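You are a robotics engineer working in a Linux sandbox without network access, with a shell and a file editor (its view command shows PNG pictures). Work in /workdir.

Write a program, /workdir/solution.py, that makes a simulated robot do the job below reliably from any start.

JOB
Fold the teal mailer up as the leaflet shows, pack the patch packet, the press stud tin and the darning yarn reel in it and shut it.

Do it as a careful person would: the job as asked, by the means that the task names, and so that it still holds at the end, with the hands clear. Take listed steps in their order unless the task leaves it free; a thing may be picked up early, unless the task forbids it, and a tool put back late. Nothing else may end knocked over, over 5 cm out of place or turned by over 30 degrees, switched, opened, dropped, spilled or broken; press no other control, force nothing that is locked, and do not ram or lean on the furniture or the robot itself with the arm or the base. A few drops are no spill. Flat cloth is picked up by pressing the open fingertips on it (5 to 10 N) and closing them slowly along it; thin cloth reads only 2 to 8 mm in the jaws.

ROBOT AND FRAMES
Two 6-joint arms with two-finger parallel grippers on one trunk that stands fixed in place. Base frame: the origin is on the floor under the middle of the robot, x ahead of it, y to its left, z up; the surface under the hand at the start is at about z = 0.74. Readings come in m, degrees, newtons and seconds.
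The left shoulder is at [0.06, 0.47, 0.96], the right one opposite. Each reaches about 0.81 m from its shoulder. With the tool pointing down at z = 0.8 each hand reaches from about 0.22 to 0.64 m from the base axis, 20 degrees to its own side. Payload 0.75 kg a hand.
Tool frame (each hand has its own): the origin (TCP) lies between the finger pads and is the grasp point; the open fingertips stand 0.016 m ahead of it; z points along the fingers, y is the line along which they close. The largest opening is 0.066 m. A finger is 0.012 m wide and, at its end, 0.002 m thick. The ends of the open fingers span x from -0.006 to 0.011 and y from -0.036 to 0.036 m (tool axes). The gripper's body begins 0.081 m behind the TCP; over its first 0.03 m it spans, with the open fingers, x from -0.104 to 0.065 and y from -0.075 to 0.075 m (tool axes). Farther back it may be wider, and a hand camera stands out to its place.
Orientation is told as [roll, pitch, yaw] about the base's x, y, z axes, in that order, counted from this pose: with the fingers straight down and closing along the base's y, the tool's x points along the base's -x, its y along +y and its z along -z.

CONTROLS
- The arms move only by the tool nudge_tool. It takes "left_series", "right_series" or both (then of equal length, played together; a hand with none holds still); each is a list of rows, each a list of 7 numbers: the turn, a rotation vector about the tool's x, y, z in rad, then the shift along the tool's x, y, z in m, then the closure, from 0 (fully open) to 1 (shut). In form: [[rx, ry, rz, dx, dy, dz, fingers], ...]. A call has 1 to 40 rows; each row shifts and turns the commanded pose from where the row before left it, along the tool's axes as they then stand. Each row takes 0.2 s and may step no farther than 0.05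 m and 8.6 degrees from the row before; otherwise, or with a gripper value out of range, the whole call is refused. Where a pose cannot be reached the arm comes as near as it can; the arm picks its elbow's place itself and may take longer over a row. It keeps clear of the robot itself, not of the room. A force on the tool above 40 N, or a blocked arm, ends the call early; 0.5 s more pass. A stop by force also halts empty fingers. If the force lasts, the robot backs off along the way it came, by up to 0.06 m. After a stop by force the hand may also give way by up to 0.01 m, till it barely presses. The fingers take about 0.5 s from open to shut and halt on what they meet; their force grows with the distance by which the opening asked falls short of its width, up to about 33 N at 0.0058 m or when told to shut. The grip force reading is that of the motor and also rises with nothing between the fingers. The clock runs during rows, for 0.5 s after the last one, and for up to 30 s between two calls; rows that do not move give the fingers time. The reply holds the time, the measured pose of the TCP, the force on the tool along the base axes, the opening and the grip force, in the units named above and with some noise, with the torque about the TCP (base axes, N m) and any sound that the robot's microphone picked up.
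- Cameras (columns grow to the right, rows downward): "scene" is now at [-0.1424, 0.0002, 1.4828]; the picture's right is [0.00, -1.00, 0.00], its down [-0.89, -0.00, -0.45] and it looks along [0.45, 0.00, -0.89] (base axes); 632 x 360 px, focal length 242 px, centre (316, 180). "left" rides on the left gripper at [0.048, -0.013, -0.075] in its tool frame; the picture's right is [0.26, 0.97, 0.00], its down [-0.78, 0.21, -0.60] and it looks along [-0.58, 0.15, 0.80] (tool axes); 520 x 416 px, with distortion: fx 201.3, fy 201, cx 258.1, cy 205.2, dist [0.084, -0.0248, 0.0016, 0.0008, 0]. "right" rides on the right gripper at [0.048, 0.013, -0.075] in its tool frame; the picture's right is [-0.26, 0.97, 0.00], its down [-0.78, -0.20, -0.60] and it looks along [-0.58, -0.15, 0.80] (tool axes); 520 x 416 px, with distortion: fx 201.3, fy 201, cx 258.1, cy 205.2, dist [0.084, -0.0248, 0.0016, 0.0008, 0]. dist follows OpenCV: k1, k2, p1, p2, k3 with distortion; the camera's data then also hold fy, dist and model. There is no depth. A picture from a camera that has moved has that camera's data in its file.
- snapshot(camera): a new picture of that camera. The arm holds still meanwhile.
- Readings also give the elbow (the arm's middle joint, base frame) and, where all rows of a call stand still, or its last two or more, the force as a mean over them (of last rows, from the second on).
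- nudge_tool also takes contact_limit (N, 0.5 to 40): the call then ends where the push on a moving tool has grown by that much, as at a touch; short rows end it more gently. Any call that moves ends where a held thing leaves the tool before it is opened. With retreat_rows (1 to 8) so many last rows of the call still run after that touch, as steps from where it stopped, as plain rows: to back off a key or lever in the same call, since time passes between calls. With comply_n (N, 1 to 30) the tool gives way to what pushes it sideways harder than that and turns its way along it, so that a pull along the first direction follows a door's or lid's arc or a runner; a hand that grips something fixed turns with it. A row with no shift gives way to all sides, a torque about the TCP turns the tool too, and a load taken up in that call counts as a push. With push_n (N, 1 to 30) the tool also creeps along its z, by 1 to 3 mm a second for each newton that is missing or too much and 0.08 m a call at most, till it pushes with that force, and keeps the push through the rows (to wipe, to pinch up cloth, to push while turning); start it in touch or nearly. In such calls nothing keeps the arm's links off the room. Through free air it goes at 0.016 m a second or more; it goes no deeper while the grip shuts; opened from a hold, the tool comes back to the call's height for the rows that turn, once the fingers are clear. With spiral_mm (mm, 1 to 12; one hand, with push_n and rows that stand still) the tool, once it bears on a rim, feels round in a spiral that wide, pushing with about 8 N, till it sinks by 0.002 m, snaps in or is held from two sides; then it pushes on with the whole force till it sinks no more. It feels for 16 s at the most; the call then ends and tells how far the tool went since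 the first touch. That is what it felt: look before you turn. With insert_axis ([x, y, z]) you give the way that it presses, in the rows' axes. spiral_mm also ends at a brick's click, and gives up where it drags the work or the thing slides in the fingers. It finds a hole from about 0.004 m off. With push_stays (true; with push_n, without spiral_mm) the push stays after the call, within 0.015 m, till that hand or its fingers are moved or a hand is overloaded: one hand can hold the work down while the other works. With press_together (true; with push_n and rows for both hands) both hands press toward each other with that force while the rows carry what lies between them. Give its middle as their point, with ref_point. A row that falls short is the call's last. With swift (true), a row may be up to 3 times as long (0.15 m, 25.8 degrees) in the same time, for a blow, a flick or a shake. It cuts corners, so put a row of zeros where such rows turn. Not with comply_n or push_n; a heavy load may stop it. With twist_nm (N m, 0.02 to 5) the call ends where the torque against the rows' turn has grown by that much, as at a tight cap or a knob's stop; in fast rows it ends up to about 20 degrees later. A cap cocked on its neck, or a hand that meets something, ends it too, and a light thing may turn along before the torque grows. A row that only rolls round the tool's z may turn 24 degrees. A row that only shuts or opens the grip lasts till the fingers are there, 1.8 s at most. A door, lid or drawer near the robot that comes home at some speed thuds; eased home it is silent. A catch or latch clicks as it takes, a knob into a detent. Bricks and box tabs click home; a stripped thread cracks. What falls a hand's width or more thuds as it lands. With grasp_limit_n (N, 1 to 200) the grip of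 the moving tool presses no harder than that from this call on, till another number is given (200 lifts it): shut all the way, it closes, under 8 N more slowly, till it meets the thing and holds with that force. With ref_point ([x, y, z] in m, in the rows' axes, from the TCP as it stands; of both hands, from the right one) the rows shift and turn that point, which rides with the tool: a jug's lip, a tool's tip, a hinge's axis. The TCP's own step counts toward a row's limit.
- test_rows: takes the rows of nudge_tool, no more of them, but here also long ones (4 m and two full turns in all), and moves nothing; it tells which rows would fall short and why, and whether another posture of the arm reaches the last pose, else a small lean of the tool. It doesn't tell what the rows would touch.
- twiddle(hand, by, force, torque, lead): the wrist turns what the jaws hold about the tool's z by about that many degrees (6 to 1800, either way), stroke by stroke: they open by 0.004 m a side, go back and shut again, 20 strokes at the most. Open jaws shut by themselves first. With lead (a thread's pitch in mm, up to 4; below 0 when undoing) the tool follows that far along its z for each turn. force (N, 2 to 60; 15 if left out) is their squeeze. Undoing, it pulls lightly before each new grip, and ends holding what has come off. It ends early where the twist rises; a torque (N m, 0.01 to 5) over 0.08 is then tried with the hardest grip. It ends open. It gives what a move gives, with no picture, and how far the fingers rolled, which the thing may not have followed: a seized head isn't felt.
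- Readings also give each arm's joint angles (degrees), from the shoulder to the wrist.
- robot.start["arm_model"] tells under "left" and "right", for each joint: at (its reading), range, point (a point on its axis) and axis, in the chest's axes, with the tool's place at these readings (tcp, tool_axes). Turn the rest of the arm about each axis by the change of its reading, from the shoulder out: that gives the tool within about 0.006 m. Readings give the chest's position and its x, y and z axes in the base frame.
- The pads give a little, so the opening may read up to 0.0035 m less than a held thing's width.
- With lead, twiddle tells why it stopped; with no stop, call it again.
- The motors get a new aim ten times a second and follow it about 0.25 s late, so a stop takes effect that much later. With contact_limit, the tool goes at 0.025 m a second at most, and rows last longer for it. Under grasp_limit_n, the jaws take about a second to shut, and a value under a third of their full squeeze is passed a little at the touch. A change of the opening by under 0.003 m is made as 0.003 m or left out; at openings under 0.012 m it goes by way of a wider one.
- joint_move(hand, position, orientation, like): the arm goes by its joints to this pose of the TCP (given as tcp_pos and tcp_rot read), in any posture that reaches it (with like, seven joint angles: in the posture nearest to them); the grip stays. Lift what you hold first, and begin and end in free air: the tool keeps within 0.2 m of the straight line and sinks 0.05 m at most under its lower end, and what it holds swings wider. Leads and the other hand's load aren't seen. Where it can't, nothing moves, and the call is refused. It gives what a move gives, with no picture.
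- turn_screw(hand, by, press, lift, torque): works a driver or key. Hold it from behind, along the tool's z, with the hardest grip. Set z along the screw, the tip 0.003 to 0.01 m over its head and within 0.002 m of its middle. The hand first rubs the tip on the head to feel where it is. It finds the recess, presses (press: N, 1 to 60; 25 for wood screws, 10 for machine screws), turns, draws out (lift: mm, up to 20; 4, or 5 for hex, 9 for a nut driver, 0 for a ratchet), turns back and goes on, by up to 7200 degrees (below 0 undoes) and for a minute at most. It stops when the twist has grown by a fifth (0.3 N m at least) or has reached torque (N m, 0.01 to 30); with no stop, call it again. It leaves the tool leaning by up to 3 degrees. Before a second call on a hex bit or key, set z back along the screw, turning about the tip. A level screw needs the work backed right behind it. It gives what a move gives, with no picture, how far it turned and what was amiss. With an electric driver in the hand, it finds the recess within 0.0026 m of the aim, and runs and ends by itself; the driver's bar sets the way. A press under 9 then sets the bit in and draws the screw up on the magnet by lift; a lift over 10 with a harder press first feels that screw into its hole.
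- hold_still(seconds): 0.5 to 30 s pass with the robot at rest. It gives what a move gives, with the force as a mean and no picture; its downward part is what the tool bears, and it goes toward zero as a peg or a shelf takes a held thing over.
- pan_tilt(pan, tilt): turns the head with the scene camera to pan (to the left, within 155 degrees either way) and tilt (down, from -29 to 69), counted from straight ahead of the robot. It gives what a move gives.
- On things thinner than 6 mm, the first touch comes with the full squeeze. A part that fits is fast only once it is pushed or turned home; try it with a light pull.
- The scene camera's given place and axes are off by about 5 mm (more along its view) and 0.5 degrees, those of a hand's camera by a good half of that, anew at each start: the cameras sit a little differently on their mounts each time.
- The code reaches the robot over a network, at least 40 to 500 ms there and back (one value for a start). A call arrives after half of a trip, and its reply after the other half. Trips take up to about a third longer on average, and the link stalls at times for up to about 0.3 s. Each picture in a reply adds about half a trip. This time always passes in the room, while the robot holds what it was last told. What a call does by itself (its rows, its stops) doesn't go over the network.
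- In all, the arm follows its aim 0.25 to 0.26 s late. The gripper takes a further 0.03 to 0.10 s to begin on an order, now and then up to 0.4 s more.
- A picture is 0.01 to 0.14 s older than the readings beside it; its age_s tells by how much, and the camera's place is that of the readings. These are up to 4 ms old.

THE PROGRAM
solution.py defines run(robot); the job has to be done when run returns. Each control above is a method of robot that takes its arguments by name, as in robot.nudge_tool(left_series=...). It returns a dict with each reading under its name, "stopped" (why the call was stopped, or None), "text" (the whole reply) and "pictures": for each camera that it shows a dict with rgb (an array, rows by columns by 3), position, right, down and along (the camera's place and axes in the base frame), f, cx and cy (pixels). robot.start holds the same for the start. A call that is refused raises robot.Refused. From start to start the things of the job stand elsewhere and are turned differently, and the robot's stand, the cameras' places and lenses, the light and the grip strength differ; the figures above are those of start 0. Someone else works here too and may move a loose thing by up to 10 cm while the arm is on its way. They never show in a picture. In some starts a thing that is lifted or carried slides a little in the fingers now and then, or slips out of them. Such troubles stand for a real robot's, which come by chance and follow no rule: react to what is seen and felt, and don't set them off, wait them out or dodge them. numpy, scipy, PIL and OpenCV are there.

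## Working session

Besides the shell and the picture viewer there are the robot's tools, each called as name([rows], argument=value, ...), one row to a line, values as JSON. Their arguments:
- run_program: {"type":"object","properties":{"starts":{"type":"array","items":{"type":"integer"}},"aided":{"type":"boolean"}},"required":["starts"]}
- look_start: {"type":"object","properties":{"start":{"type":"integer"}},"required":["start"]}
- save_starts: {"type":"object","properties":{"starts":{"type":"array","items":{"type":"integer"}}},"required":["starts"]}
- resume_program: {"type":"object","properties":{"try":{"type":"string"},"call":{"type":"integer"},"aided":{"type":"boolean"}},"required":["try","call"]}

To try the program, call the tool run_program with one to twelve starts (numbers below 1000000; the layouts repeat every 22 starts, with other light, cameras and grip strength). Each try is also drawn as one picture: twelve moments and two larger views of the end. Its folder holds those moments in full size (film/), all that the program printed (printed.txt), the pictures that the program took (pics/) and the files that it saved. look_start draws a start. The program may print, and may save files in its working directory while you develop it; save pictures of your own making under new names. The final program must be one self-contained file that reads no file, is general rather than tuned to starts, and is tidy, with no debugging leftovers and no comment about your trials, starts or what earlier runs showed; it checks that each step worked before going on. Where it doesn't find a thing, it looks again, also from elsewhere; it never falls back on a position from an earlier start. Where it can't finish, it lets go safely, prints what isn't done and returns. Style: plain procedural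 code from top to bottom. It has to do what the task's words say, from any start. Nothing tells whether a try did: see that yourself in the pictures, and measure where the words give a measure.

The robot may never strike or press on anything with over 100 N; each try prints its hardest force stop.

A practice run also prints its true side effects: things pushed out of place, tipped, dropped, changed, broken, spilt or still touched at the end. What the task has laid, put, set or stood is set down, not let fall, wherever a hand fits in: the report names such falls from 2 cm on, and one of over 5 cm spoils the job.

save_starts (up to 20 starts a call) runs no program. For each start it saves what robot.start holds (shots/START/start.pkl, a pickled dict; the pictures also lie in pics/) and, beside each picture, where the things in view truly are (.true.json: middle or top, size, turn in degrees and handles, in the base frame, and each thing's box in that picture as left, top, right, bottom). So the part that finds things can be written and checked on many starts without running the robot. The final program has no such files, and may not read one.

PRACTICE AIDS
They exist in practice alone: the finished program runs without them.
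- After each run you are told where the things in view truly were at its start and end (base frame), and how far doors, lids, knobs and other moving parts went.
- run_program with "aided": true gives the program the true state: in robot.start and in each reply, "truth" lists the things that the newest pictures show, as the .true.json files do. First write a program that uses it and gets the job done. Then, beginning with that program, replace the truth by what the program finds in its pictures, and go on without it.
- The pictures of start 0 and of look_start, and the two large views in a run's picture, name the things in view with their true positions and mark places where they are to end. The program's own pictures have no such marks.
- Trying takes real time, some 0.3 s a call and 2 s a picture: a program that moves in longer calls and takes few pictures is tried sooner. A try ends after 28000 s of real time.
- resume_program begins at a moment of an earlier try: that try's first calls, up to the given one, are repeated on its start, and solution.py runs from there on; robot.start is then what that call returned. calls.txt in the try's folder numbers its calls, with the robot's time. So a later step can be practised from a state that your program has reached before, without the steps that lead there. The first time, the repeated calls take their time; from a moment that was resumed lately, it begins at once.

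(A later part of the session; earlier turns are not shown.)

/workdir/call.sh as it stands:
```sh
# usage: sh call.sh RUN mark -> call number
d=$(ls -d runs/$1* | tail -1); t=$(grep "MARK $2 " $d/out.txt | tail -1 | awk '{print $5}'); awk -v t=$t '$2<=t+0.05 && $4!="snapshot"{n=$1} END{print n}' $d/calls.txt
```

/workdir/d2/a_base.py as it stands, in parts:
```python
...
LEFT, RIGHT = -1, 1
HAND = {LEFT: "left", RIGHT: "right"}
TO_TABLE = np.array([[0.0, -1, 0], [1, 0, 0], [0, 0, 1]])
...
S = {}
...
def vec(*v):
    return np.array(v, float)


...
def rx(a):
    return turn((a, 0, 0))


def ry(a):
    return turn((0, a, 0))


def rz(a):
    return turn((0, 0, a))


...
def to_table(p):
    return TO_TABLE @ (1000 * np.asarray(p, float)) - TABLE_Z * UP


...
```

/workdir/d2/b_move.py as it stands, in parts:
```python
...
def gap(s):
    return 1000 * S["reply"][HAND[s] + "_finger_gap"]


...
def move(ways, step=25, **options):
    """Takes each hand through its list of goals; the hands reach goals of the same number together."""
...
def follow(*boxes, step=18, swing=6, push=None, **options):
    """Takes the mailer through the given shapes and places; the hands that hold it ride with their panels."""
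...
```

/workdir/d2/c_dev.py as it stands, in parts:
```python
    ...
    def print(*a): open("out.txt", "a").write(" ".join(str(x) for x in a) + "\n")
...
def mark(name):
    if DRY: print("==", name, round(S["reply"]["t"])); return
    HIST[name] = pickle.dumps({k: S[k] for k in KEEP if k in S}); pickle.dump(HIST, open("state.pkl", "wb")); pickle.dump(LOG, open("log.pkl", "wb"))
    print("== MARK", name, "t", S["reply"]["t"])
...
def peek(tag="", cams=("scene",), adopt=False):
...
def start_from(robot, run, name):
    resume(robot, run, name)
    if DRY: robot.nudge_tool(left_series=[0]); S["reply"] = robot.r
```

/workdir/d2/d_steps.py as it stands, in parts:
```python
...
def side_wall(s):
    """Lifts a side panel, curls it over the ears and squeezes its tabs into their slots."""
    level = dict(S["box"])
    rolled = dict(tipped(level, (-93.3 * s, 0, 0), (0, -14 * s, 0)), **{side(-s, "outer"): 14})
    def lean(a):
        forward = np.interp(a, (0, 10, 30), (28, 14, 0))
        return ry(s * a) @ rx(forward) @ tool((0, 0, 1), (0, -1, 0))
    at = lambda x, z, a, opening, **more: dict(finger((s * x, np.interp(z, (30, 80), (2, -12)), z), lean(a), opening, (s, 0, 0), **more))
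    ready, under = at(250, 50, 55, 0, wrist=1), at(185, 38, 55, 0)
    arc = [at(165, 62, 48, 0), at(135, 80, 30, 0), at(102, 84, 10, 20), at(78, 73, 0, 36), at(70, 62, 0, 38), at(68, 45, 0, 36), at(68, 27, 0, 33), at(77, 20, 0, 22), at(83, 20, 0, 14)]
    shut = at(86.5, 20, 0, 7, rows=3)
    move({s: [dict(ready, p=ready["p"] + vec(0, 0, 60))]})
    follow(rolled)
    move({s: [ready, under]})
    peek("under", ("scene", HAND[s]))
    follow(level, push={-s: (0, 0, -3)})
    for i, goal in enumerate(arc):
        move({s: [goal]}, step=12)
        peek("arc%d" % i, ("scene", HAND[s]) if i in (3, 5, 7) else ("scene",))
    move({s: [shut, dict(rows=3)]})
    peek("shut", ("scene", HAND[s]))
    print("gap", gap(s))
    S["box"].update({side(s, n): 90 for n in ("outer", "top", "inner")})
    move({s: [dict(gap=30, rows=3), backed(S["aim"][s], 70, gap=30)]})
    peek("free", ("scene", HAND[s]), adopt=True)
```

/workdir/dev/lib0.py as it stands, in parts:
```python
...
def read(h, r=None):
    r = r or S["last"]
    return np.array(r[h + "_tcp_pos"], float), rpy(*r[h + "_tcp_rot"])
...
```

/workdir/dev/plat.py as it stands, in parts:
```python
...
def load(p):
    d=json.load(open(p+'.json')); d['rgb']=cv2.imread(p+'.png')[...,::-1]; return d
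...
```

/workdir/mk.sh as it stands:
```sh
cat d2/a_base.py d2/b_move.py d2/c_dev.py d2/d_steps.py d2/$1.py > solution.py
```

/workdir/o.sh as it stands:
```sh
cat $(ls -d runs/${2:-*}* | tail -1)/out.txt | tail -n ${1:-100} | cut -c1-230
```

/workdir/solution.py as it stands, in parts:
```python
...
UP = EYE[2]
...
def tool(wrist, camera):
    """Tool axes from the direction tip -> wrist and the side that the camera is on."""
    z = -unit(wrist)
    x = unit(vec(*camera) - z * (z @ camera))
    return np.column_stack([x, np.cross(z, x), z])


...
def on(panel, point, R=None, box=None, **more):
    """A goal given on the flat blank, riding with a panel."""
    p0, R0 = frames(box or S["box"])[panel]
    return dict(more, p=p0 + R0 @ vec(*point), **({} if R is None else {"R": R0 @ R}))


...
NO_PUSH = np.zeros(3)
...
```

```bash
cd /workdir && sh o.sh 100 024 | grep -v hold
```

```text
squared #0 t 80 p [ -2.2 380.4   1.6] r [-0.8  0.3  0.2] front=90 back=85 lid=4? Lbe=-9 Rbe=-9
pushed left back ear #2 t 88 p [ -1.6 381.7   0.6] r [-0.2 -0.  -0.8] front=91 back=88 lid=5 Lbe=161 Rbe=-9
off #4 t 90 p [ -3.3 380.3   0.7] r [-0.   0.3  0.6] front=91 back=84 lid=5 Lbe=93 Rbe=-9?
free #6 t 92 p [ -3.8 379.8   0.6] r [-0.2  0.3  0.9] front=91 back=84 lid=5? Lbe=93 Rbe=-9
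pushed left front ear #8 t 101 p [ -2.6 382.6   0.2] r [-0.   0.  -0.2] front=90 back=84 lid=5? Lfe=164 Lbe=93 Rbe=-9
off #10 t 103 p [ -3.  382.5   0.3] r [0.1 0.1 0.2] front=90 back=84 lid=5? Lfe=95 Lbe=93 Rbe=-9
free #12 t 105 p [ -3.1 382.4   0.2] r [0.  0.1 0.1] front=90 back=84 lid=5? Lfe=95 Lbe=93? Rbe=-9
== MARK lears t 104.8
swapped #14 t 114 p [ -1.9 384.9   0.3] r [-0.   0.1  0. ] front=89 back=83 lid=5 Lfe=95 Lbe=93 Rbe=-9?
squared #15 t 115 p [  1.6 380.8   2.1] r [-1.1 -0.5  0.5] front=89 back=83 lid=5 Lfe=95 Lbe=93 Rbe=-9?
== MARK swap t 115.2
pushed right back ear #17 t 124 p [  1.  381.4   1.5] r [-1.2 -0.1  2. ] front=88 back=88 lid=5 Lfe=95 Lbe=93 Rbe=162
off #19 t 126 p [  2.6 380.6   1.5] r [-1.2 -0.   0.5] front=88 back=84 lid=5 Lfe=95 Lbe=93 Rbe=94
free #21 t 128 p [  2.9 380.4   1.4] r [-1.4  0.   0.2] front=89 back=84 lid=5 Lfe=95 Lbe=93 Rbe=94
pushed right front ear #23 t 137 p [  2.2 382.    1.3] r [-1.3 -0.   1. ] front=88 back=83 lid=5 Lfe=95 Rfe=161 Lbe=93 Rbe=94
off #25 t 139 p [  2.3 381.9   1.2] r [-1.  -0.   0.7] front=88 back=83 lid=5 Lfe=95 Rfe=93 Lbe=93 Rbe=94
free #27 t 141 p [  2.3 381.9   1.1] r [-0.9 -0.   0.7] front=88 back=83 lid=5 Lfe=95 Rfe=93 Lbe=93 Rbe=94
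squared #28 t 142 p [  3.8 382.    2.9] r [-2.  -0.2 -0. ] front=88 back=83 lid=5 Lfe=95 Rfe=93 Lbe=93 Rbe=94?
== MARK ears t 142.3
under #30 t 149 p [  3.8 386.6  25.8] r [ -2.4 -13.9  -0.5] front=88 back=83 lid=5 Lfe=95 Rfe=93 Lbe=93 Rbe=94 Louter=13 Router=2
arc0 #31 t 152 p [  4.2 384.6   1. ] r [-1.  -0.  -0.6] front=89 back=83 lid=5? Lfe=95 Rfe=93 Lbe=93 Rbe=94 Router=42 Rtop=9 Rinner=8
arc1 #32 t 154 p [  4.6 384.4   1.1] r [-1.  -0.1 -0.8] front=90 back=83 lid=5? Lfe=95 Rfe=93 Lbe=93 Rbe=94 Router=62 Rtop=8 Rinner=8
arc2 #33 t 155 p [  4.6 384.7   1. ] r [-0.9  0.  -0.8] front=90 back=83 lid=5? Lfe=95 Rfe=93 Lbe=93 Rbe=94 Router=85 Rtop=7 Rinner=7
arc3 #35 t 157 p [  4.5 384.8   0.8] r [-0.7  0.  -0.5] front=90 back=83 lid=5 Lfe=95 Rfe=94 Lbe=93 Rbe=94 Router=91 Rtop=34 Rinner=11
arc4 #36 t 158 p [  4.1 385.3   0.6] r [-0.6  0.1 -0.1] front=90 back=83 lid=5 Lfe=95 Rfe=95 Lbe=93 Rbe=94? Router=91 Rtop=71 Rinner=11
arc5 #38 t 160 p [  4.  385.3   0.6] r [-0.5  0.   0.1] front=90 back=84 lid=5 Lfe=95 Rfe=94 Lbe=93 Rbe=94? Router=90 Rtop=89 Rinner=28
arc6 #39 t 162 p [  4.  385.4   0.6] r [-0.5  0.   0. ] front=90 back=84 lid=5 Lfe=95 Rfe=90 Lbe=93 Rbe=94? Router=88 Rtop=93 Rinner=52
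arc7 #41 t 163 p [  4.5 385.4   0.6] r [-0.3 -0.   0.2] front=90 back=85 lid=5 Lfe=95 Rfe=89 Lbe=93 Rbe=94? Router=89 Rtop=94 Rinner=68
arc8 #42 t 165 p [  5.  384.9   0.5] r [-0.3  0.  -0.1] front=90 back=85 lid=5 Lfe=95 Rfe=89 Lbe=93? Rbe=94? Router=89 Rtop=89 Rinner=75
shut #44 t 167 p [  5.1 384.9   0.5] r [-0.3  0.  -0.1] front=90 back=85 lid=5 Lfe=95 Rfe=89 Lbe=93? Rbe=94? Router=89 Rtop=85 Rinner=80
gap 17.0
free #46 t 170 p [  8.1 382.6   0.7] r [-0.3 -0.2 -2.1] front=90 back=85 lid=5 Lfe=95 Rfe=89 Lbe=93 Rbe=94? Router=50 Rtop=52 Rinner=43
== MARK right t 169.8
```

```bash
cd /workdir && python3 lv.py 024 41 44 43 46 c=2 s=1.2; cat > hp.py <<'E'
import pickle,sys,glob
exec(open('/workdir/d2/a_base.py').read())
L=pickle.load(open(sorted(glob.glob('/workdir/runs/'+sys.argv[1]+'*'))[-1]+'/log.pkl','rb')); h=sys.argv[2]
for e in L[int(sys.argv[3]):]:
    if e['cam']=='scene':
        r=e['reply']; roll,pitch,yaw=r[h+'_tcp_rot']; R=TO_TABLE@rz(yaw)@ry(pitch)@rx(roll)@np.diag([-1.,1,-1]); p=to_table(r[h+'_tcp_pos'])+16*R[:,2]; b=e['true']
        print(e['tag'],(b['R'].T@(p-b['p'])).round(),(TO_TABLE@r[h+'_ft_force']).round(),r[h+'_finger_gap'],r[h+'_grip_force'])
E
python3 hp.py 024 right 35
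```

```text
arc4 [ 86. -10.  71.] [12. -7.  7.] 0.0382 0.0
arc5 [79. -4. 56.] [ 9. -7.  8.] 0.0352 0.2
arc6 [77. -1. 39.] [ 7. -6.  8.] 0.0325 1.0
arc7 [80.  0. 32.] [-5.  0.  6.] 0.0213 1.5
arc8 [80. -0. 32.] [-13.   4.   0.] 0.018 23.1
shut [81.  0. 32.] [-8.  3. -0.] 0.017 23.7
free [ 84. -29.  91.] [-11.   7.  -6.] 0.0305 0.2
```

View /workdir/v/a.png

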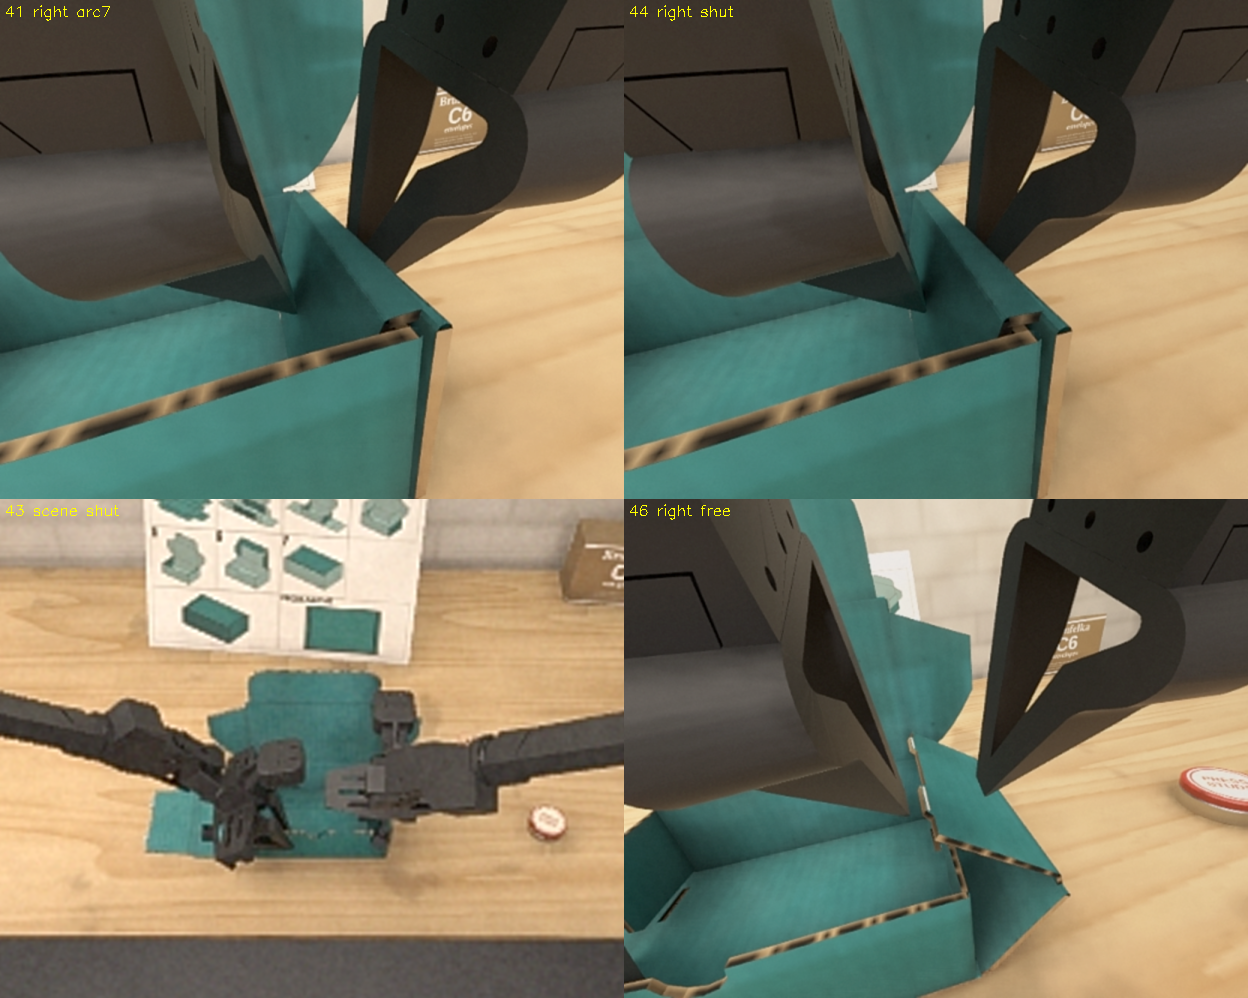

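```bash
cd /workdir
python3 - <<'E'
s=open('d2/d_steps.py').read()
old=s[s.index("    arc = ["):s.index("    print(\"gap\", gap(s))")]
s=s.replace(old,'''    arc = [at(165, 62, 48, 0), at(135, 80, 30, 0), at(102, 84, 10, 20), at(78, 73, 0, 36), at(68, 62, 0, 40), at(63, 45, 0, 42), at(62, 18, 0, 40)]
    move({s: [dict(ready, p=ready["p"] + vec(0, 0, 60))]})
    follow(rolled)
    move({s: [ready, under]})
    follow(level)
    move({s: arc}, step=12)
    peek("in", ("scene", HAND[s]))
    mark("in")
    squeeze(s, at)


def squeeze(s, at):
    move({s: [at(68, 22, 0, 32, rows=2), at(76, 27, 0, 21, rows=3), at(82, 32, 0, 13, rows=3), at(86.5, 35, 0, 7, rows=3), dict(rows=2)]})
    peek("shut", ("scene", HAND[s]))
    print("gap", gap(s))
    move({s: [at(85, 28, 0, 12, rows=3), at(86.5, 24, 0, 7, rows=3), dict(rows=2)]})
    peek("shut2", ("scene", HAND[s]))
''')
open('d2/d_steps.py','w').write(s)
E
cat > d2/r8.py <<'E'
def run(robot):
    start_from(robot, "024", "ears")
    S["box"]["p"][2] -= 1
    side_wall(RIGHT)
    mark("right")
E
sh mk.sh r8; sh call.sh 024 ears
```

```text
94
```

resume_program(try="024_start6", call=94, aided=true)

```text
start 6: the program ran to its end; ended at 164 s after 16 calls; force stops 0; side effects: mk box front is still touched; picture: runs/025_start6/film.png
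truly, at the start (base frame, m): teal mailer middle [0.371, -0.022, 0.741], turned -92.0 degrees; patch packet middle [0.523, 0.274, 0.749], turned 18.0 degrees; teal mailer inside top [0.375, -0.022, 0.743], turned -92.0 degrees; press stud tin middle [0.378, -0.311, 0.75], turned -125.0 degrees; darning yarn reel middle [0.505, -0.221, 0.755], turned -123.0 degrees; teal mailer right front ear middle [0.286, -0.133, 0.741], turned to -0.0 degrees (shut 90.0, open 0.0); teal mailer right outer wall middle [0.367, -0.144, 0.741], turned to -0.0 degrees (shut 90.0, open 0.0); teal mailer right wall top middle [0.367, -0.176, 0.741], turned to 0.0 degrees (shut 90.0, open 0.0); teal mailer right inner wall middle [0.366, -0.208, 0.741], turned to 0.0 degrees (shut 90.0, open 0.0); teal mailer left outer wall middle [0.375, 0.101, 0.741], turned to -0.0 degrees (shut 90.0, open 0.0); teal mailer left front ear middle [0.293, 0.094, 0.741], turned to -0.0 degrees (shut 90.0, open 0.0); teal mailer left wall top middle [0.376, 0.133, 0.741], turned to 0.0 degrees (shut 90.0, open 0.0); teal mailer right back ear middle [0.449, -0.138, 0.741], turned to 0.0 degrees (shut 90.0, open 0.0); teal mailer front wall middle [0.288, -0.019, 0.741], turned to 0.0 degrees (shut 90.0, open 0.0); teal mailer left inner wall middle [0.377, 0.165, 0.741], turned to 0.0 degrees (shut 90.0, open 0.0); teal mailer left back ear middle [0.456, 0.09, 0.741], turned to 0.0 degrees (shut 90.0, open 0.0)
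truly, at the end (base frame, m): teal mailer middle [0.388, -0.007, 0.743], turned -90.0 degrees; teal mailer inside top [0.392, -0.007, 0.745], turned -90.0 degrees; press stud tin middle [0.378, -0.311, 0.75], turned -125.0 degrees; teal mailer front wall middle [0.334, -0.007, 0.774], turned to 87.8 degrees (shut 90.0, open 0.0); teal mailer right wall top middle [0.39, -0.097, 0.802], turned to 69.6 degrees (shut 90.0, open 0.0); teal mailer right front ear middle [0.357, -0.097, 0.773], turned to 89.5 degrees (shut 90.0, open 0.0); teal mailer right inner wall middle [0.389, -0.093, 0.775], turned to 108.8 degrees (shut 90.0, open 0.0); teal mailer right outer wall middle [0.389, -0.1, 0.772], turned to 89.8 degrees (shut 90.0, open 0.0); teal mailer left back ear middle [0.422, 0.082, 0.772], turned to 93.0 degrees (shut 90.0, open 0.0); teal mailer right lid wing middle [0.451, -0.11, 0.852], turned to 1.4 degrees (shut 90.0, open 0.0); teal mailer left outer wall middle [0.388, 0.116, 0.744], turned to 0.9 degrees (shut 90.0, open 0.0); teal mailer back wall middle [0.445, -0.007, 0.77], turned to 84.6 degrees (shut 90.0, open 0.0); teal mailer lid middle [0.451, -0.007, 0.851], turned to 4.9 degrees (shut 90.0, open 0.0); teal mailer left wall top middle [0.388, 0.148, 0.744], turned to 0.7 degrees (shut 90.0, open 0.0); teal mailer left lid wing middle [0.451, 0.097, 0.852], turned to 0.3 degrees (shut 90.0, open 0.0); teal mailer tuck flap middle [0.454, -0.007, 0.929], turned to -0.0 degrees (shut 90.0, open 0.0)
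truly, parts that move: teal mailer right front ear turns from 90 (shut) to 0 (open) degrees: -0 at the start, -1.1 to 160.8 on the way, 89.5 at the end; teal mailer right outer wall turns from 90 (shut) to 0 (open) degrees: -0 at the start, -0 to 90.4 on the way, 89.8 at the end; teal mailer right wall top turns from 90 (shut) to 0 (open) degrees: 0 at the start, 0 to 89.9 on the way, 69.6 at the end; teal mailer right inner wall turns from 90 (shut) to 0 (open) degrees: 0 at the start, 0 to 110.1 on the way, 108.8 at the end; teal mailer left outer wall turns from 90 (shut) to 0 (open) degrees: -0 at the start, -0.8 to 12.8 on the way, 0.9 at the end; teal mailer left front ear turns from 90 (shut) to 0 (open) degrees: -0 at the start, -0 to 164.3 on the way, 94.8 at the end; teal mailer left wall top turns from 90 (shut) to 0 (open) degrees: 0 at the start, 0 to 0.7 on the way, 0.7 at the end; teal mailer right back ear turns from 90 (shut) to 0 (open) degrees: 0 at the start, -9.3 to 162.2 on the way, 90.7 at the end
```

```bash
cd /workdir && sh o.sh 100 025 | grep -v hold; python3 hp.py 025 right 0
```

```text
in #1 t 155 p [  5.  388.    1.9] r [-1.9  0.   0.7] front=88 back=84 lid=5 Lfe=95? Rfe=92 Lbe=93 Rbe=91 Router=89 Rtop=90 Rinner=58
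== MARK in t 155.1
shut #3 t 159 p [  9.2 386.2   4.8] r [-0.3 -2.5 -0.3] front=89 back=85 lid=5 Lfe=95? Rfe=90 Lbe=93 Rbe=91? Louter=2 Router=90 Rtop=70 Rinner=110
gap 9.2
shut2 #5 t 162 p [  6.3 387.9   1.8] r [-1.8 -0.  -0. ] front=88 back=85 lid=5 Lfe=95? Rfe=90 Lbe=93 Rbe=91? Router=90 Rtop=72 Rinner=108
gap 8.5
free #7 t 164 p [  6.7 387.9   1.7] r [-1.8  0.   0. ] front=88 back=85 lid=5 Lfe=95? Rfe=90 Lbe=93 Rbe=91? Router=90 Rtop=70 Rinner=109
== MARK right t 164.0
in [74. -5. 26.] [ 6. -6.  6.] 0.039 0.4
shut [84. -3. 32.] [-12.   8.  -9.] 0.0092 10.6
shut2 [84. -2. 32.] [12. -6.  8.] 0.0085 17.1
free [ 83. -39.  91.] [-12.   6.  -6.] 0.0305 0.1
```

```bash
cd /workdir && cat > d2/r9.py <<'E'
def run(robot):
    start_from(robot, "025", "right")
    s = RIGHT
    R = rx(28) @ tool((0, 0, 1), (0, -1, 0))
    R = tool((0.5, -0.2, 1), (1, 0, 0))
    move({s: [on("base", (89, 0, 85), R, gap=0, wrist=1), on("base", (89, 0, 68)), on("base", (89, 0, 61), rows=3)]})
    peek("touch", ("scene", "right"))
    for f in (4, 8, 14, 22):
        move({s: [dict(push=-f * UP, rows=3), dict(rows=2)]})
        print(S["reply"]["text"][-300:].replace("\n", " | ") if f == 22 else "")
        peek("press%d" % f, ("scene", "right"))
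    move({s: [dict(push=NO_PUSH, rows=2), on("base", (100, 0, 100))]})
    peek("free", ("scene", "right"))
    mark("pressed")
E
sh mk.sh r9; python3 d2/dry.py solution.py | cut -c1-150; sh call.sh 025 right
```

```text
  f0-17 run:561 hands=21(@1) Rbody=14(bump/tuck@5) Rfing=-2(Router@17)
  f18-22 run:564 Rfing=-2(Router@0)

  f23-27 run:564 Rfing=-2(Router@0)

  f28-32 run:564 Rfing=-2(Router@0)

  f33-37 run:564 Rfing=-2(Router@0)

  f38-41 run:567 Rfing=-2(Router@0)
== pressed 14
108
```

resume_program(try="025_start6", call=108, aided=true)

```text
start 6: the program ran to its end; ended at 179 s after 18 calls; force stops 0; side effects: mk box front is still touched; picture: runs/026_start6/film.png
truly, at the start (base frame, m): teal mailer middle [0.371, -0.022, 0.741], turned -92.0 degrees; patch packet middle [0.523, 0.274, 0.749], turned 18.0 degrees; teal mailer inside top [0.375, -0.022, 0.743], turned -92.0 degrees; press stud tin middle [0.378, -0.311, 0.75], turned -125.0 degrees; darning yarn reel middle [0.505, -0.221, 0.755], turned -123.0 degrees; teal mailer right front ear middle [0.286, -0.133, 0.741], turned to -0.0 degrees (shut 90.0, open 0.0); teal mailer right outer wall middle [0.367, -0.144, 0.741], turned to -0.0 degrees (shut 90.0, open 0.0); teal mailer right wall top middle [0.367, -0.176, 0.741], turned to 0.0 degrees (shut 90.0, open 0.0); teal mailer right inner wall middle [0.366, -0.208, 0.741], turned to 0.0 degrees (shut 90.0, open 0.0); teal mailer left outer wall middle [0.375, 0.101, 0.741], turned to -0.0 degrees (shut 90.0, open 0.0); teal mailer left front ear middle [0.293, 0.094, 0.741], turned to -0.0 degrees (shut 90.0, open 0.0); teal mailer left wall top middle [0.376, 0.133, 0.741], turned to 0.0 degrees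 (shut 90.0, open 0.0); teal mailer right back ear middle [0.449, -0.138, 0.741], turned to 0.0 degrees (shut 90.0, open 0.0); teal mailer front wall middle [0.288, -0.019, 0.741], turned to 0.0 degrees (shut 90.0, open 0.0); teal mailer left inner wall middle [0.377, 0.165, 0.741], turned to 0.0 degrees (shut 90.0, open 0.0); teal mailer left back ear middle [0.456, 0.09, 0.741], turned to 0.0 degrees (shut 90.0, open 0.0)
truly, at the end (base frame, m): teal mailer middle [0.388, -0.007, 0.744], turned -90.0 degrees; teal mailer inside top [0.392, -0.007, 0.745], turned -90.0 degrees; press stud tin middle [0.378, -0.311, 0.75], turned -125.0 degrees; teal mailer front wall middle [0.334, -0.007, 0.772], turned to 89.4 degrees (shut 90.0, open 0.0); teal mailer right wall top middle [0.388, -0.098, 0.801], turned to 69.8 degrees (shut 90.0, open 0.0); teal mailer left front ear middle [0.357, 0.081, 0.773], turned to 94.7 degrees (shut 90.0, open 0.0); teal mailer right lid wing middle [0.447, -0.112, 0.852], turned to 1.4 degrees (shut 90.0, open 0.0); teal mailer right inner wall middle [0.388, -0.093, 0.774], turned to 107.8 degrees (shut 90.0, open 0.0); teal mailer right outer wall middle [0.388, -0.101, 0.771], turned to 89.7 degrees (shut 90.0, open 0.0); teal mailer right front ear middle [0.357, -0.097, 0.77], turned to 89.5 degrees (shut 90.0, open 0.0); teal mailer left outer wall middle [0.388, 0.116, 0.747], turned to 0.9 degrees (shut 90.0, open 0.0); teal mailer back wall middle [0.445, -0.007, 0.772], turned to 84.6 degrees (shut 90.0, open 0.0); teal mailer lid middle [0.448, -0.009, 0.854], turned to 4.9 degrees (shut 90.0, open 0.0); teal mailer left wall top middle [0.388, 0.148, 0.748], turned to 0.7 degrees (shut 90.0, open 0.0); teal mailer tuck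 flap middle [0.449, -0.011, 0.931], turned to -0.0 degrees (shut 90.0, open 0.0); teal mailer left lid wing middle [0.448, 0.094, 0.856], turned to 0.3 degrees (shut 90.0, open 0.0)
truly, parts that move: teal mailer right front ear turns from 90 (shut) to 0 (open) degrees: -0 at the start, -0 to 93.4 on the way, 89.5 at the end; teal mailer right outer wall turns from 90 (shut) to 0 (open) degrees: -0 at the start, -0 to 90.4 on the way, 89.7 at the end; teal mailer right wall top turns from 90 (shut) to 0 (open) degrees: 0 at the start, 0 to 89.9 on the way, 69.8 at the end; teal mailer right inner wall turns from 90 (shut) to 0 (open) degrees: 0 at the start, 0 to 110.1 on the way, 107.8 at the end; teal mailer left outer wall turns from 90 (shut) to 0 (open) degrees: -0 at the start, -0 to 12.8 on the way, 0.9 at the end; teal mailer left front ear turns from 90 (shut) to 0 (open) degrees: -0 at the start, -0 to 94.9 on the way, 94.7 at the end; teal mailer left wall top turns from 90 (shut) to 0 (open) degrees: 0 at the start, 0 to 0.7 on the way, 0.7 at the end; teal mailer right back ear turns from 90 (shut) to 0 (open) degrees: 0 at the start, 0 to 94.1 on the way, 89.5 at the end
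```

```bash
cd /workdir && sh o.sh 100 026 | grep -v hold; python3 hp.py 026 right 0; python3 lv.py 026 1 9 11 c=3 s=1.0
```

```text
touch #1 t 168 p [  6.8 387.6   1.8] r [-1.9  0.1  0.2] front=88 back=85 lid=5 Lfe=95 Rfe=90 Lbe=93 Rbe=90 Router=90 Rtop=70 Rinner=109

press4 #3 t 170 p [  6.8 388.    1.7] r [-1.3  0.2  0. ] front=88 back=85 lid=5 Lfe=95 Rfe=90 Lbe=93? Rbe=90? Router=90 Rtop=69 Rinner=109

press8 #5 t 172 p [  6.3 388.4   2. ] r [-0.3  1.  -0.3] front=89 back=85 lid=5 Lfe=95 Rfe=90 Lbe=93? Rbe=90? Router=90 Rtop=70 Rinner=108

press14 #7 t 174 p [  6.2 388.    2.5] r [-0.   1.3 -0.1] front=89 back=85 lid=5 Lfe=95 Rfe=90 Lbe=93? Rbe=90? Router=90 Rtop=70 Rinner=108
 angles: [44.1, 26.7, 0.0, 106.9, 29.4, 24.5, -76.9] | right_elbow: [0.195, -0.3391, 1.201] | right joints allow a turn about the tool's z of: [250.0, -100.0] | chest position: [-0.0001, 0.0003, 0.96] | chest axes: [[1.0, 0.0, 0.0
press22 #9 t 176 p [  6.4 388.    2.4] r [ 0.1  1.3 -0. ] front=89 back=85 lid=5 Lfe=95 Rfe=90 Lbe=93? Rbe=90? Router=90 Rtop=70 Rinner=108
free #11 t 178 p [  6.5 387.9   2.3] r [-0.1  1.2 -0.1] front=89 back=85 lid=5 Lfe=95 Rfe=90 Lbe=93? Rbe=90? Router=90 Rtop=70 Rinner=108
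== MARK pressed t 178.4
touch [86. -4. 62.] [0. 1. 8.] 0.0 18.8
press4 [86. -4. 62.] [ 1. -1. 10.] 0.0 19.3
press8 [87. -4. 62.] [-2.  1. 13.] 0.0 18.7
press14 [87. -4. 62.] [-8.  6. 19.] 0.0 19.2
press22 [87. -4. 62.] [-5.  4. 25.] 0.0 18.3
free [97. -2. 98.] [-5.  3. -7.] 0.0 18.6
```

View /workdir/v/a.png

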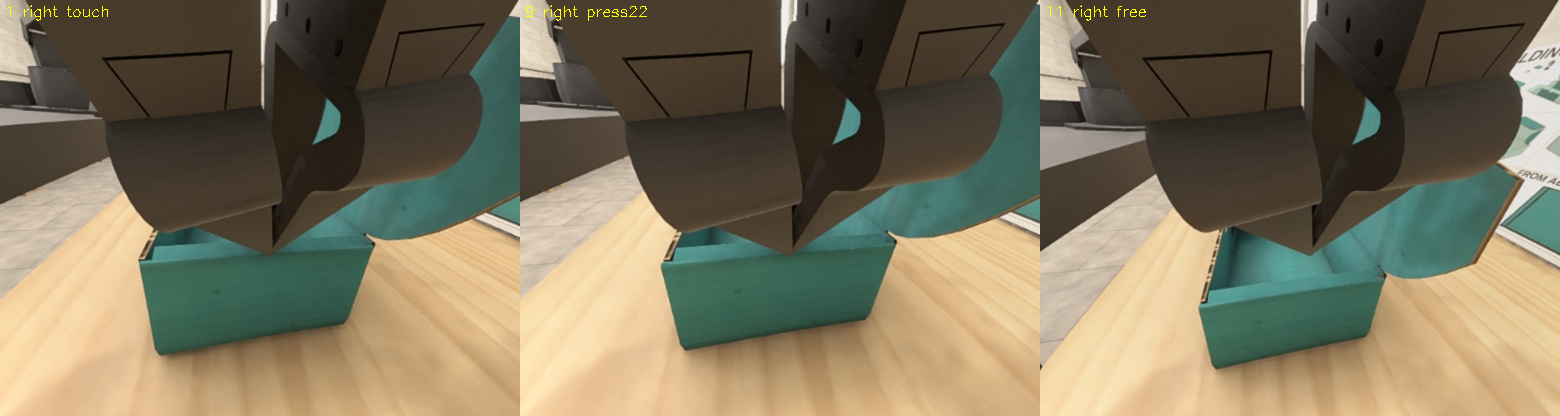

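```bash
cd /workdir && python3 - <<'E'
import pickle
L=pickle.load(open('runs/025_start6/log.pkl','rb'))
for i in (1,3,5,7):
    r=L[i]['reply']; print(i,[k for k in r if k not in L[0]['reply']]); print([l[:110] for l in r['text'].split('\n') if not l.startswith(('left_','chest','head'))][:14] if i==3 else '')
print(list(r))
for t in L[7]['truth']:
    if 'right' in t['name'] or t['name'] in('teal mailer','teal mailer inside'): print(t)
E
cat runs/025_start6/printed.txt | head; ls runs/025_start6
```

```text
1 []

3 ['left_mean force', 'right_mean force']
['t: 158.7', 'right_tcp_pos: [0.3758, -0.0921, 0.7942]', 'right_tcp_rot: [-1.5, -27.3, 3.2]', 'right_ft_force: [8.3, 12.3, -8.9]', 'right_mean force: [7.32, 12.83, -8.62]', 'right_moment: [0.15, 0.06, -0.07]', 'right_finger_gap: 0.0092', 'right_grip_force: 10.6', 'right_joint angles: [59.3, 34.3, 0.0, 98.1, -38.4, 39.4, 84.9]', 'right_elbow: [0.1709, -0.282, 1.174]', "right joints allow a turn about the tool's z of: [90.0, -260.0]"]
5 ['left_mean force', 'right_mean force']

7 []

['stopped', 'text', 't', 'left_tcp_pos', 'left_tcp_rot', 'left_ft_force', 'left_moment', 'left_finger_gap', 'left_grip_force', 'left_joint angles', 'left_elbow', 'right_tcp_pos', 'right_tcp_rot', 'right_ft_force', 'right_moment', 'right_finger_gap', 'right_grip_force', 'right_joint angles', 'right_elbow', "right joints allow a turn about the tool's z of", 'chest position', 'chest axes', 'head pan, tilt', 'truth']
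{'name': 'teal mailer', 'centre': [0.388, -0.007, 0.743], 'size': [0.186, 0.108, 0.003], 'yaw': -90.0, 'tilt': 2, 'foot_top_z': [0.74, 0.746]}
{'name': 'teal mailer inside', 'top': [0.392, -0.007, 0.745], 'size': [0.142, 0.081], 'yaw': -90.0}
{'name': 'teal mailer right wall top', 'centre': [0.39, -0.097, 0.802], 'moves': 'turns', 'axis': [-1.0, 0.0, 0.03], 'pivot': [0.39, -0.1, 0.801], 'now': 69.6, 'shut_open': [90.0, 0.0]}
{'name': 'teal mailer right front ear', 'centre': [0.357, -0.097, 0.773], 'handles': [[0.376, -0.097, 0.769]], 'moves': 'turns', 'axis': [-0.01, 0.0, 1.0], 'pivot': [0.334, -0.097, 0.775], 'now': 89.5, 'shut_open': [90.0, 0.0]}
{'name': 'teal mailer right inner wall', 'centre': [0.389, -0.093, 0.775], 'handles': [[0.388, -0.092, 0.754]], 'moves': 'turns', 'axis': [-1.0, 0.0, 0.03], 'pivot': [0.39, -0.094, 0.804], 'now': 108.8, 'shut_open': [90.0, 0.0]}
{'name': 'teal mailer right outer wall', 'centre': [0.389, -0.1, 0.772], 'moves': 'turns', 'axis': [-1.0, 0.0, 0.03], 'pivot': [0.388, -0.1, 0.743], 'now': 89.8, 'shut_open': [90.0, 0.0]}
{'name': 'teal mailer right lid wing', 'centre': [0.451, -0.11, 0.852], 'handles': [[0.451, -0.13, 0.863]], 'moves': 'turns', 'axis': [-0.04, 0.0, -1.0], 'pivot': [0.451, -0.089, 0.85], 'now': 1.4, 'shut_open': [90.0, 0.0]}
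calls.txt
film
film.png
log.pkl
out.txt
pics
printed.txt
solution.py
state.pkl
```

```bash
cd /workdir && grep -h ">>" runs/02[0-6]*/out.txt | cut -c1-200; python3 lv.py 025 7 6 c=2 s=1.5; python3 - <<'E'
import pickle,cv2,numpy as np
L=pickle.load(open('runs/025_start6/log.pkl','rb'))
im=L[7]['pic']['rgb'][::-1,::-1,::-1]; im=(255*(im/255.)**0.7).astype(np.uint8)
a=cv2.resize(im[200:416,150:420],None,fx=4,fy=4,interpolation=cv2.INTER_CUBIC); cv2.imwrite('v/a.png',a)
E
```

```text
   >> left hand out of reach, approached as far as the arm can: row 1 (row 1: joint 6 at its end (1 is at the shoulder); short by 0.008 m and 3.0 degrees)
   >> left hand out of reach, approached as far as the arm can: row 1 (row 1: joint 6 at its end (1 is at the shoulder); short by 0.009 m and 2.0 degrees)
   >> left hand out of reach, approached as far as the arm can: row 1 (row 1: joint 6 at its end (1 is at the shoulder); short by 0.006 m and 3.0 degrees)
```

View /workdir/v/a.png

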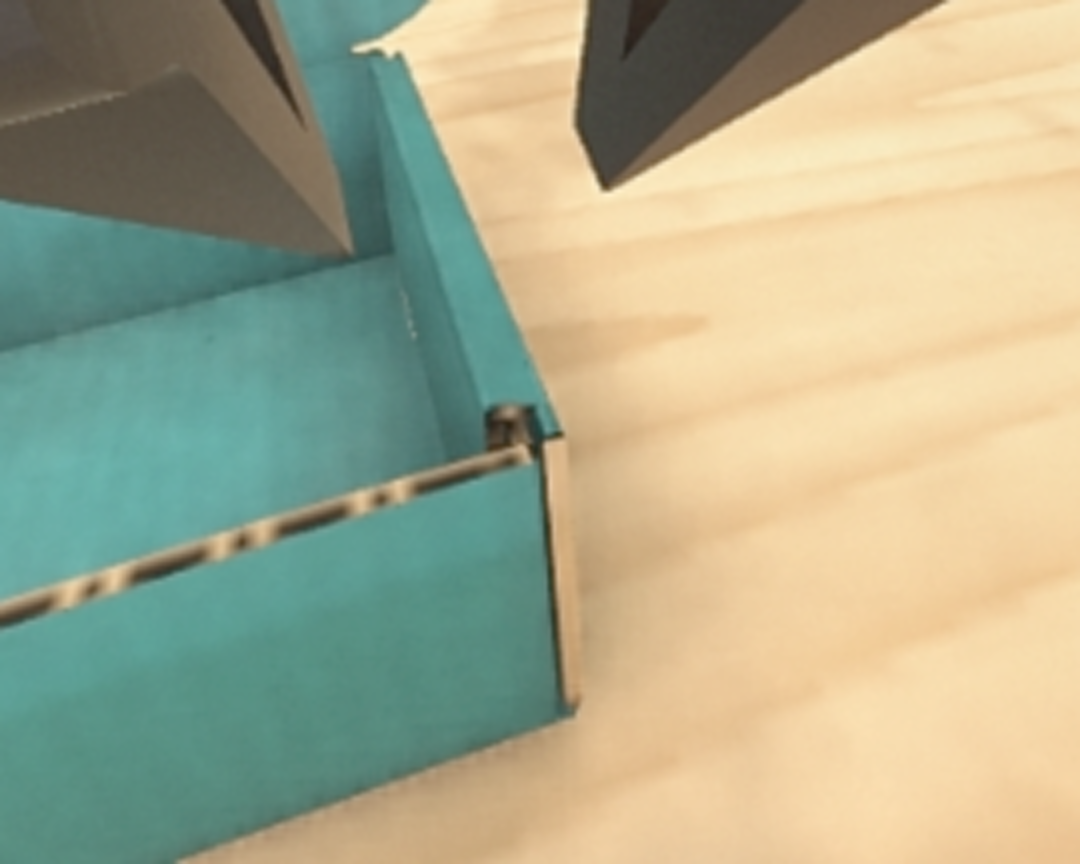

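```bash
cd /workdir && cat > d2/r9.py <<'E'
def run(robot):
    start_from(robot, "025", "right")
    s = RIGHT
    R0 = rx(28) @ tool((0, 0, 1), (0, -1, 0))
    move({s: [on("base", (60, -25, 90), R0, gap=60), on("base", (62, -10, 60), R0, gap=66)]})
    peek("look", ("scene", "right", "left"))
    move({s: [on("base", (62, -10, 85), R0, gap=30), on("base", (87, -10, 80), R0, gap=30), on("base", (87, 0, 10), R0, gap=22)]})
    move({s: [dict(gap=0, rows=4), dict(rows=4)]})
    print("gap", gap(s))
    peek("low squeeze", ("scene", "right"))
    move({s: [dict(push=-12 * UP, rows=3), dict(rows=2)]})
    peek("low squeeze down", ("scene", "right"))
    move({s: [dict(gap=24, push=NO_PUSH, rows=3), on("base", (87, -10, 80), R0)]})
    peek("free", ("scene", "right"))
    move({s: [on("base", (85, -5, 75), R0, gap=0), on("base", (85, 0, 61), R0, rows=3)]})
    for f in (5, 12, 22):
        move({s: [dict(push=-f * UP, rows=3), dict(rows=2)]})
        peek("press%d" % f, ("scene", "right"))
    move({s: [dict(push=NO_PUSH, rows=2), on("base", (80, -10, 100))]})
    peek("free", ("scene", "right"))
    mark("pressed")
E
sh mk.sh r9; python3 d2/dry.py solution.py | cut -c1-150
```

```text
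  f0-3 run:560 hands=-2(@1) Rfing=0(Rtop@3)
  f4-9 run:562 hands=-0(@0) Rfing=-1(front@5)
  f10-17 run:563 Rfing=-6(Rtop@3)
gap 2.2
  f18-22 run:566 Rfing=-6(Rtop@0)
  f23-28 run:568 hands=21(@4) Rfing=-4(Rtop@0)
  f29-32 run:570 hands=19(@1) Rfing=-2(Rinner@3)
  f33-37 run:572 hands=20(@0) Rfing=-2(Rinner@0)
  f38-42 run:572 hands=20(@0) Rfing=-2(Rinner@0)
  f43-47 run:572 hands=20(@0) Rfing=-2(Rinner@0)
  f48-51 run:574 hands=17(@2) Rfing=-2(Rinner@0)
== pressed 19
```

```bash
cd /workdir && sed -i 's/on("base", (60, -25, 90), R0, gap=60), on("base", (62, -10, 60), R0, gap=66)/on("base", (80, -15, 90), R0, gap=50), on("base", (76, 5, 40), R0, gap=66)/; s/on("base", (62, -10, 85), R0, gap=30), on("base", (87, -10, 80), R0, gap=30), //' d2/r9.py && sh mk.sh r9; python3 d2/dry.py solution.py | cut -c1-150 | head -3
```

```text
  f0-3 run:560 hands=13(@2) Rbody=16(bump/tuck@3)
  f4-5 run:562 Rbody=18(bump/lid@0) Rfing=-1(front@1)
  f6-13 run:563 Rfing=-6(Rtop@3)
```

resume_program(try="025_start6", call=108, aided=true)

```text
start 6: the program ran to its end; ended at 184 s after 27 calls; force stops 0; side effects: mk box front is still touched; picture: runs/027_start6/film.png
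truly, at the start (base frame, m): teal mailer middle [0.371, -0.022, 0.741], turned -92.0 degrees; patch packet middle [0.523, 0.274, 0.749], turned 18.0 degrees; teal mailer inside top [0.375, -0.022, 0.743], turned -92.0 degrees; press stud tin middle [0.378, -0.311, 0.75], turned -125.0 degrees; darning yarn reel middle [0.505, -0.221, 0.755], turned -123.0 degrees; teal mailer right front ear middle [0.286, -0.133, 0.741], turned to -0.0 degrees (shut 90.0, open 0.0); teal mailer right outer wall middle [0.367, -0.144, 0.741], turned to -0.0 degrees (shut 90.0, open 0.0); teal mailer right wall top middle [0.367, -0.176, 0.741], turned to 0.0 degrees (shut 90.0, open 0.0); teal mailer right inner wall middle [0.366, -0.208, 0.741], turned to 0.0 degrees (shut 90.0, open 0.0); teal mailer left outer wall middle [0.375, 0.101, 0.741], turned to -0.0 degrees (shut 90.0, open 0.0); teal mailer left front ear middle [0.293, 0.094, 0.741], turned to -0.0 degrees (shut 90.0, open 0.0); teal mailer left wall top middle [0.376, 0.133, 0.741], turned to 0.0 degrees (shut 90.0, open 0.0); teal mailer right back ear middle [0.449, -0.138, 0.741], turned to 0.0 degrees (shut 90.0, open 0.0); teal mailer front wall middle [0.288, -0.019, 0.741], turned to 0.0 degrees (shut 90.0, open 0.0); teal mailer left inner wall middle [0.377, 0.165, 0.741], turned to 0.0 degrees (shut 90.0, open 0.0); teal mailer left back ear middle [0.456, 0.09, 0.741], turned to 0.0 degrees (shut 90.0, open 0.0)
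truly, at the end (base frame, m): teal mailer middle [0.385, -0.009, 0.743], turned -91.0 degrees; teal mailer inside top [0.389, -0.009, 0.745], turned -91.0 degrees; press stud tin middle [0.378, -0.311, 0.75], turned -125.0 degrees; darning yarn reel middle [0.505, -0.221, 0.755], turned -123.0 degrees; teal mailer front wall middle [0.331, -0.008, 0.772], turned to 89.8 degrees (shut 90.0, open 0.0); teal mailer right wall top middle [0.384, -0.1, 0.8], turned to 83.2 degrees (shut 90.0, open 0.0); teal mailer left front ear middle [0.357, 0.079, 0.772], turned to 94.7 degrees (shut 90.0, open 0.0); teal mailer right lid wing middle [0.437, -0.115, 0.852], turned to 1.4 degrees (shut 90.0, open 0.0); teal mailer right inner wall middle [0.384, -0.096, 0.772], turned to 96.0 degrees (shut 90.0, open 0.0); teal mailer right outer wall middle [0.383, -0.103, 0.771], turned to 89.5 degrees (shut 90.0, open 0.0); teal mailer right front ear middle [0.353, -0.099, 0.77], turned to 89.5 degrees (shut 90.0, open 0.0); teal mailer lid middle [0.44, -0.011, 0.853], turned to 4.4 degrees (shut 90.0, open 0.0); teal mailer left back ear middle [0.419, 0.079, 0.773], turned to 92.9 degrees (shut 90.0, open 0.0); teal mailer left outer wall middle [0.388, 0.114, 0.745], turned to 0.7 degrees (shut 90.0, open 0.0); teal mailer back wall middle [0.44, -0.01, 0.772], turned to 87.9 degrees (shut 90.0, open 0.0); teal mailer tuck flap middle [0.437, -0.012, 0.931], turned to -0.0 degrees (shut 90.0, open 0.0)
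truly, parts that move: teal mailer right front ear turns from 90 (shut) to 0 (open) degrees: -0 at the start, -0 to 89.5 on the way, 89.5 at the end; teal mailer right outer wall turns from 90 (shut) to 0 (open) degrees: -0 at the start, -0 to 90 on the way, 89.5 at the end; teal mailer right wall top turns from 90 (shut) to 0 (open) degrees: 0 at the start, 0 to 83.2 on the way, 83.2 at the end; teal mailer right inner wall turns from 90 (shut) to 0 (open) degrees: 0 at the start, 0 to 110.5 on the way, 96 at the end; teal mailer left outer wall turns from 90 (shut) to 0 (open) degrees: -0 at the start, -0 to 0.9 on the way, 0.7 at the end; teal mailer left front ear turns from 90 (shut) to 0 (open) degrees: -0 at the start, -0 to 94.7 on the way, 94.7 at the end; teal mailer left wall top turns from 90 (shut) to 0 (open) degrees: 0 at the start, 0 to 0.7 on the way, 0.7 at the end; teal mailer right back ear turns from 90 (shut) to 0 (open) degrees: 0 at the start, 0 to 0 on the way, 0 at the end
```

```bash
cd /workdir && sh o.sh 100 027 | grep -v "^ *hold"; python3 hp.py 027 right 0; python3 lv.py 027 1 4 14 16 c=2 s=1.3
```

```text
look #2 t 165 p [  6.8 387.8   1.8] r [-1.9  0.1  0. ] front=88 back=85 lid=5 Lfe=95 Rfe=90 Lbe=93? Rbe=91? Router=90 Rtop=70 Rinner=109
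gap 8.5
low squeeze #4 t 170 p [  5.  388.6   1.4] r [-0.9  0.3  0.8] front=88 back=84 lid=5 Lfe=95 Rfe=90 Lbe=93? Rbe=91? Router=90 Rtop=70 Rinner=110
low squeeze down #6 t 172 p [  5.  388.2   1.9] r [-0.1  1.   0.5] front=89 back=84 lid=5 Lfe=95 Rfe=90 Lbe=93? Rbe=91? Router=90 Rtop=71 Rinner=109
free #8 t 174 p [  7.1 386.6   1.5] r [-0.3  0.6 -0.6] front=89 back=84 lid=5 Lfe=95 Rfe=90 Lbe=93 Rbe=91? Router=90 Rtop=74 Rinner=105
press5 #10 t 178 p [  7.6 386.4   1.4] r [-0.5  0.5 -0.6] front=89 back=84 lid=5 Lfe=95 Rfe=90 Lbe=93 Rbe=91? Router=90 Rtop=76 Rinner=103
   >> heard: click, click
press12 #12 t 180 p [  7.7 386.2   1.7] r [-0.1  1.1 -0.9] front=90 back=87 lid=5 Lfe=95 Rfe=90 Lbe=93 Rbe=91? Router=90 Rtop=81 Rinner=99
press22 #14 t 182 p [  8.1 385.8   1.7] r [ 0.  1. -1.] front=90 back=87 lid=4 Lfe=95 Rfe=90 Lbe=93 Rbe=91? Router=90 Rtop=83 Rinner=97
free #16 t 184 p [  8.8 385.3   1.7] r [-0.2  0.8 -1.2] front=90 back=88 lid=4 Lfe=95 Rfe=90 Lbe=93 Rbe=91? Router=90 Rtop=83 Rinner=96
== MARK pressed t 183.7
look [71.  4. 46.] [10. -6.  4.] 0.066 0.1
low squeeze [85.  1. 17.] [-1.  1.  7.] 0.0085 18.7
low squeeze down [85.  1. 16.] [-1.  4. 13.] 0.0085 19.4
free [82. -7. 84.] [-0.  1. -8.] 0.0243 0.2
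press5 [79.  2. 63.] [ 2. -2.  5.] 0.0 18.0
press12 [78.  2. 61.] [-6.  1. 10.] 0.0 17.9
press22 [78.  2. 60.] [-3.  4. 16.] 0.0 18.5
free [ 72.  -4. 104.] [ 2.  0. -8.] 0.0 17.9
```

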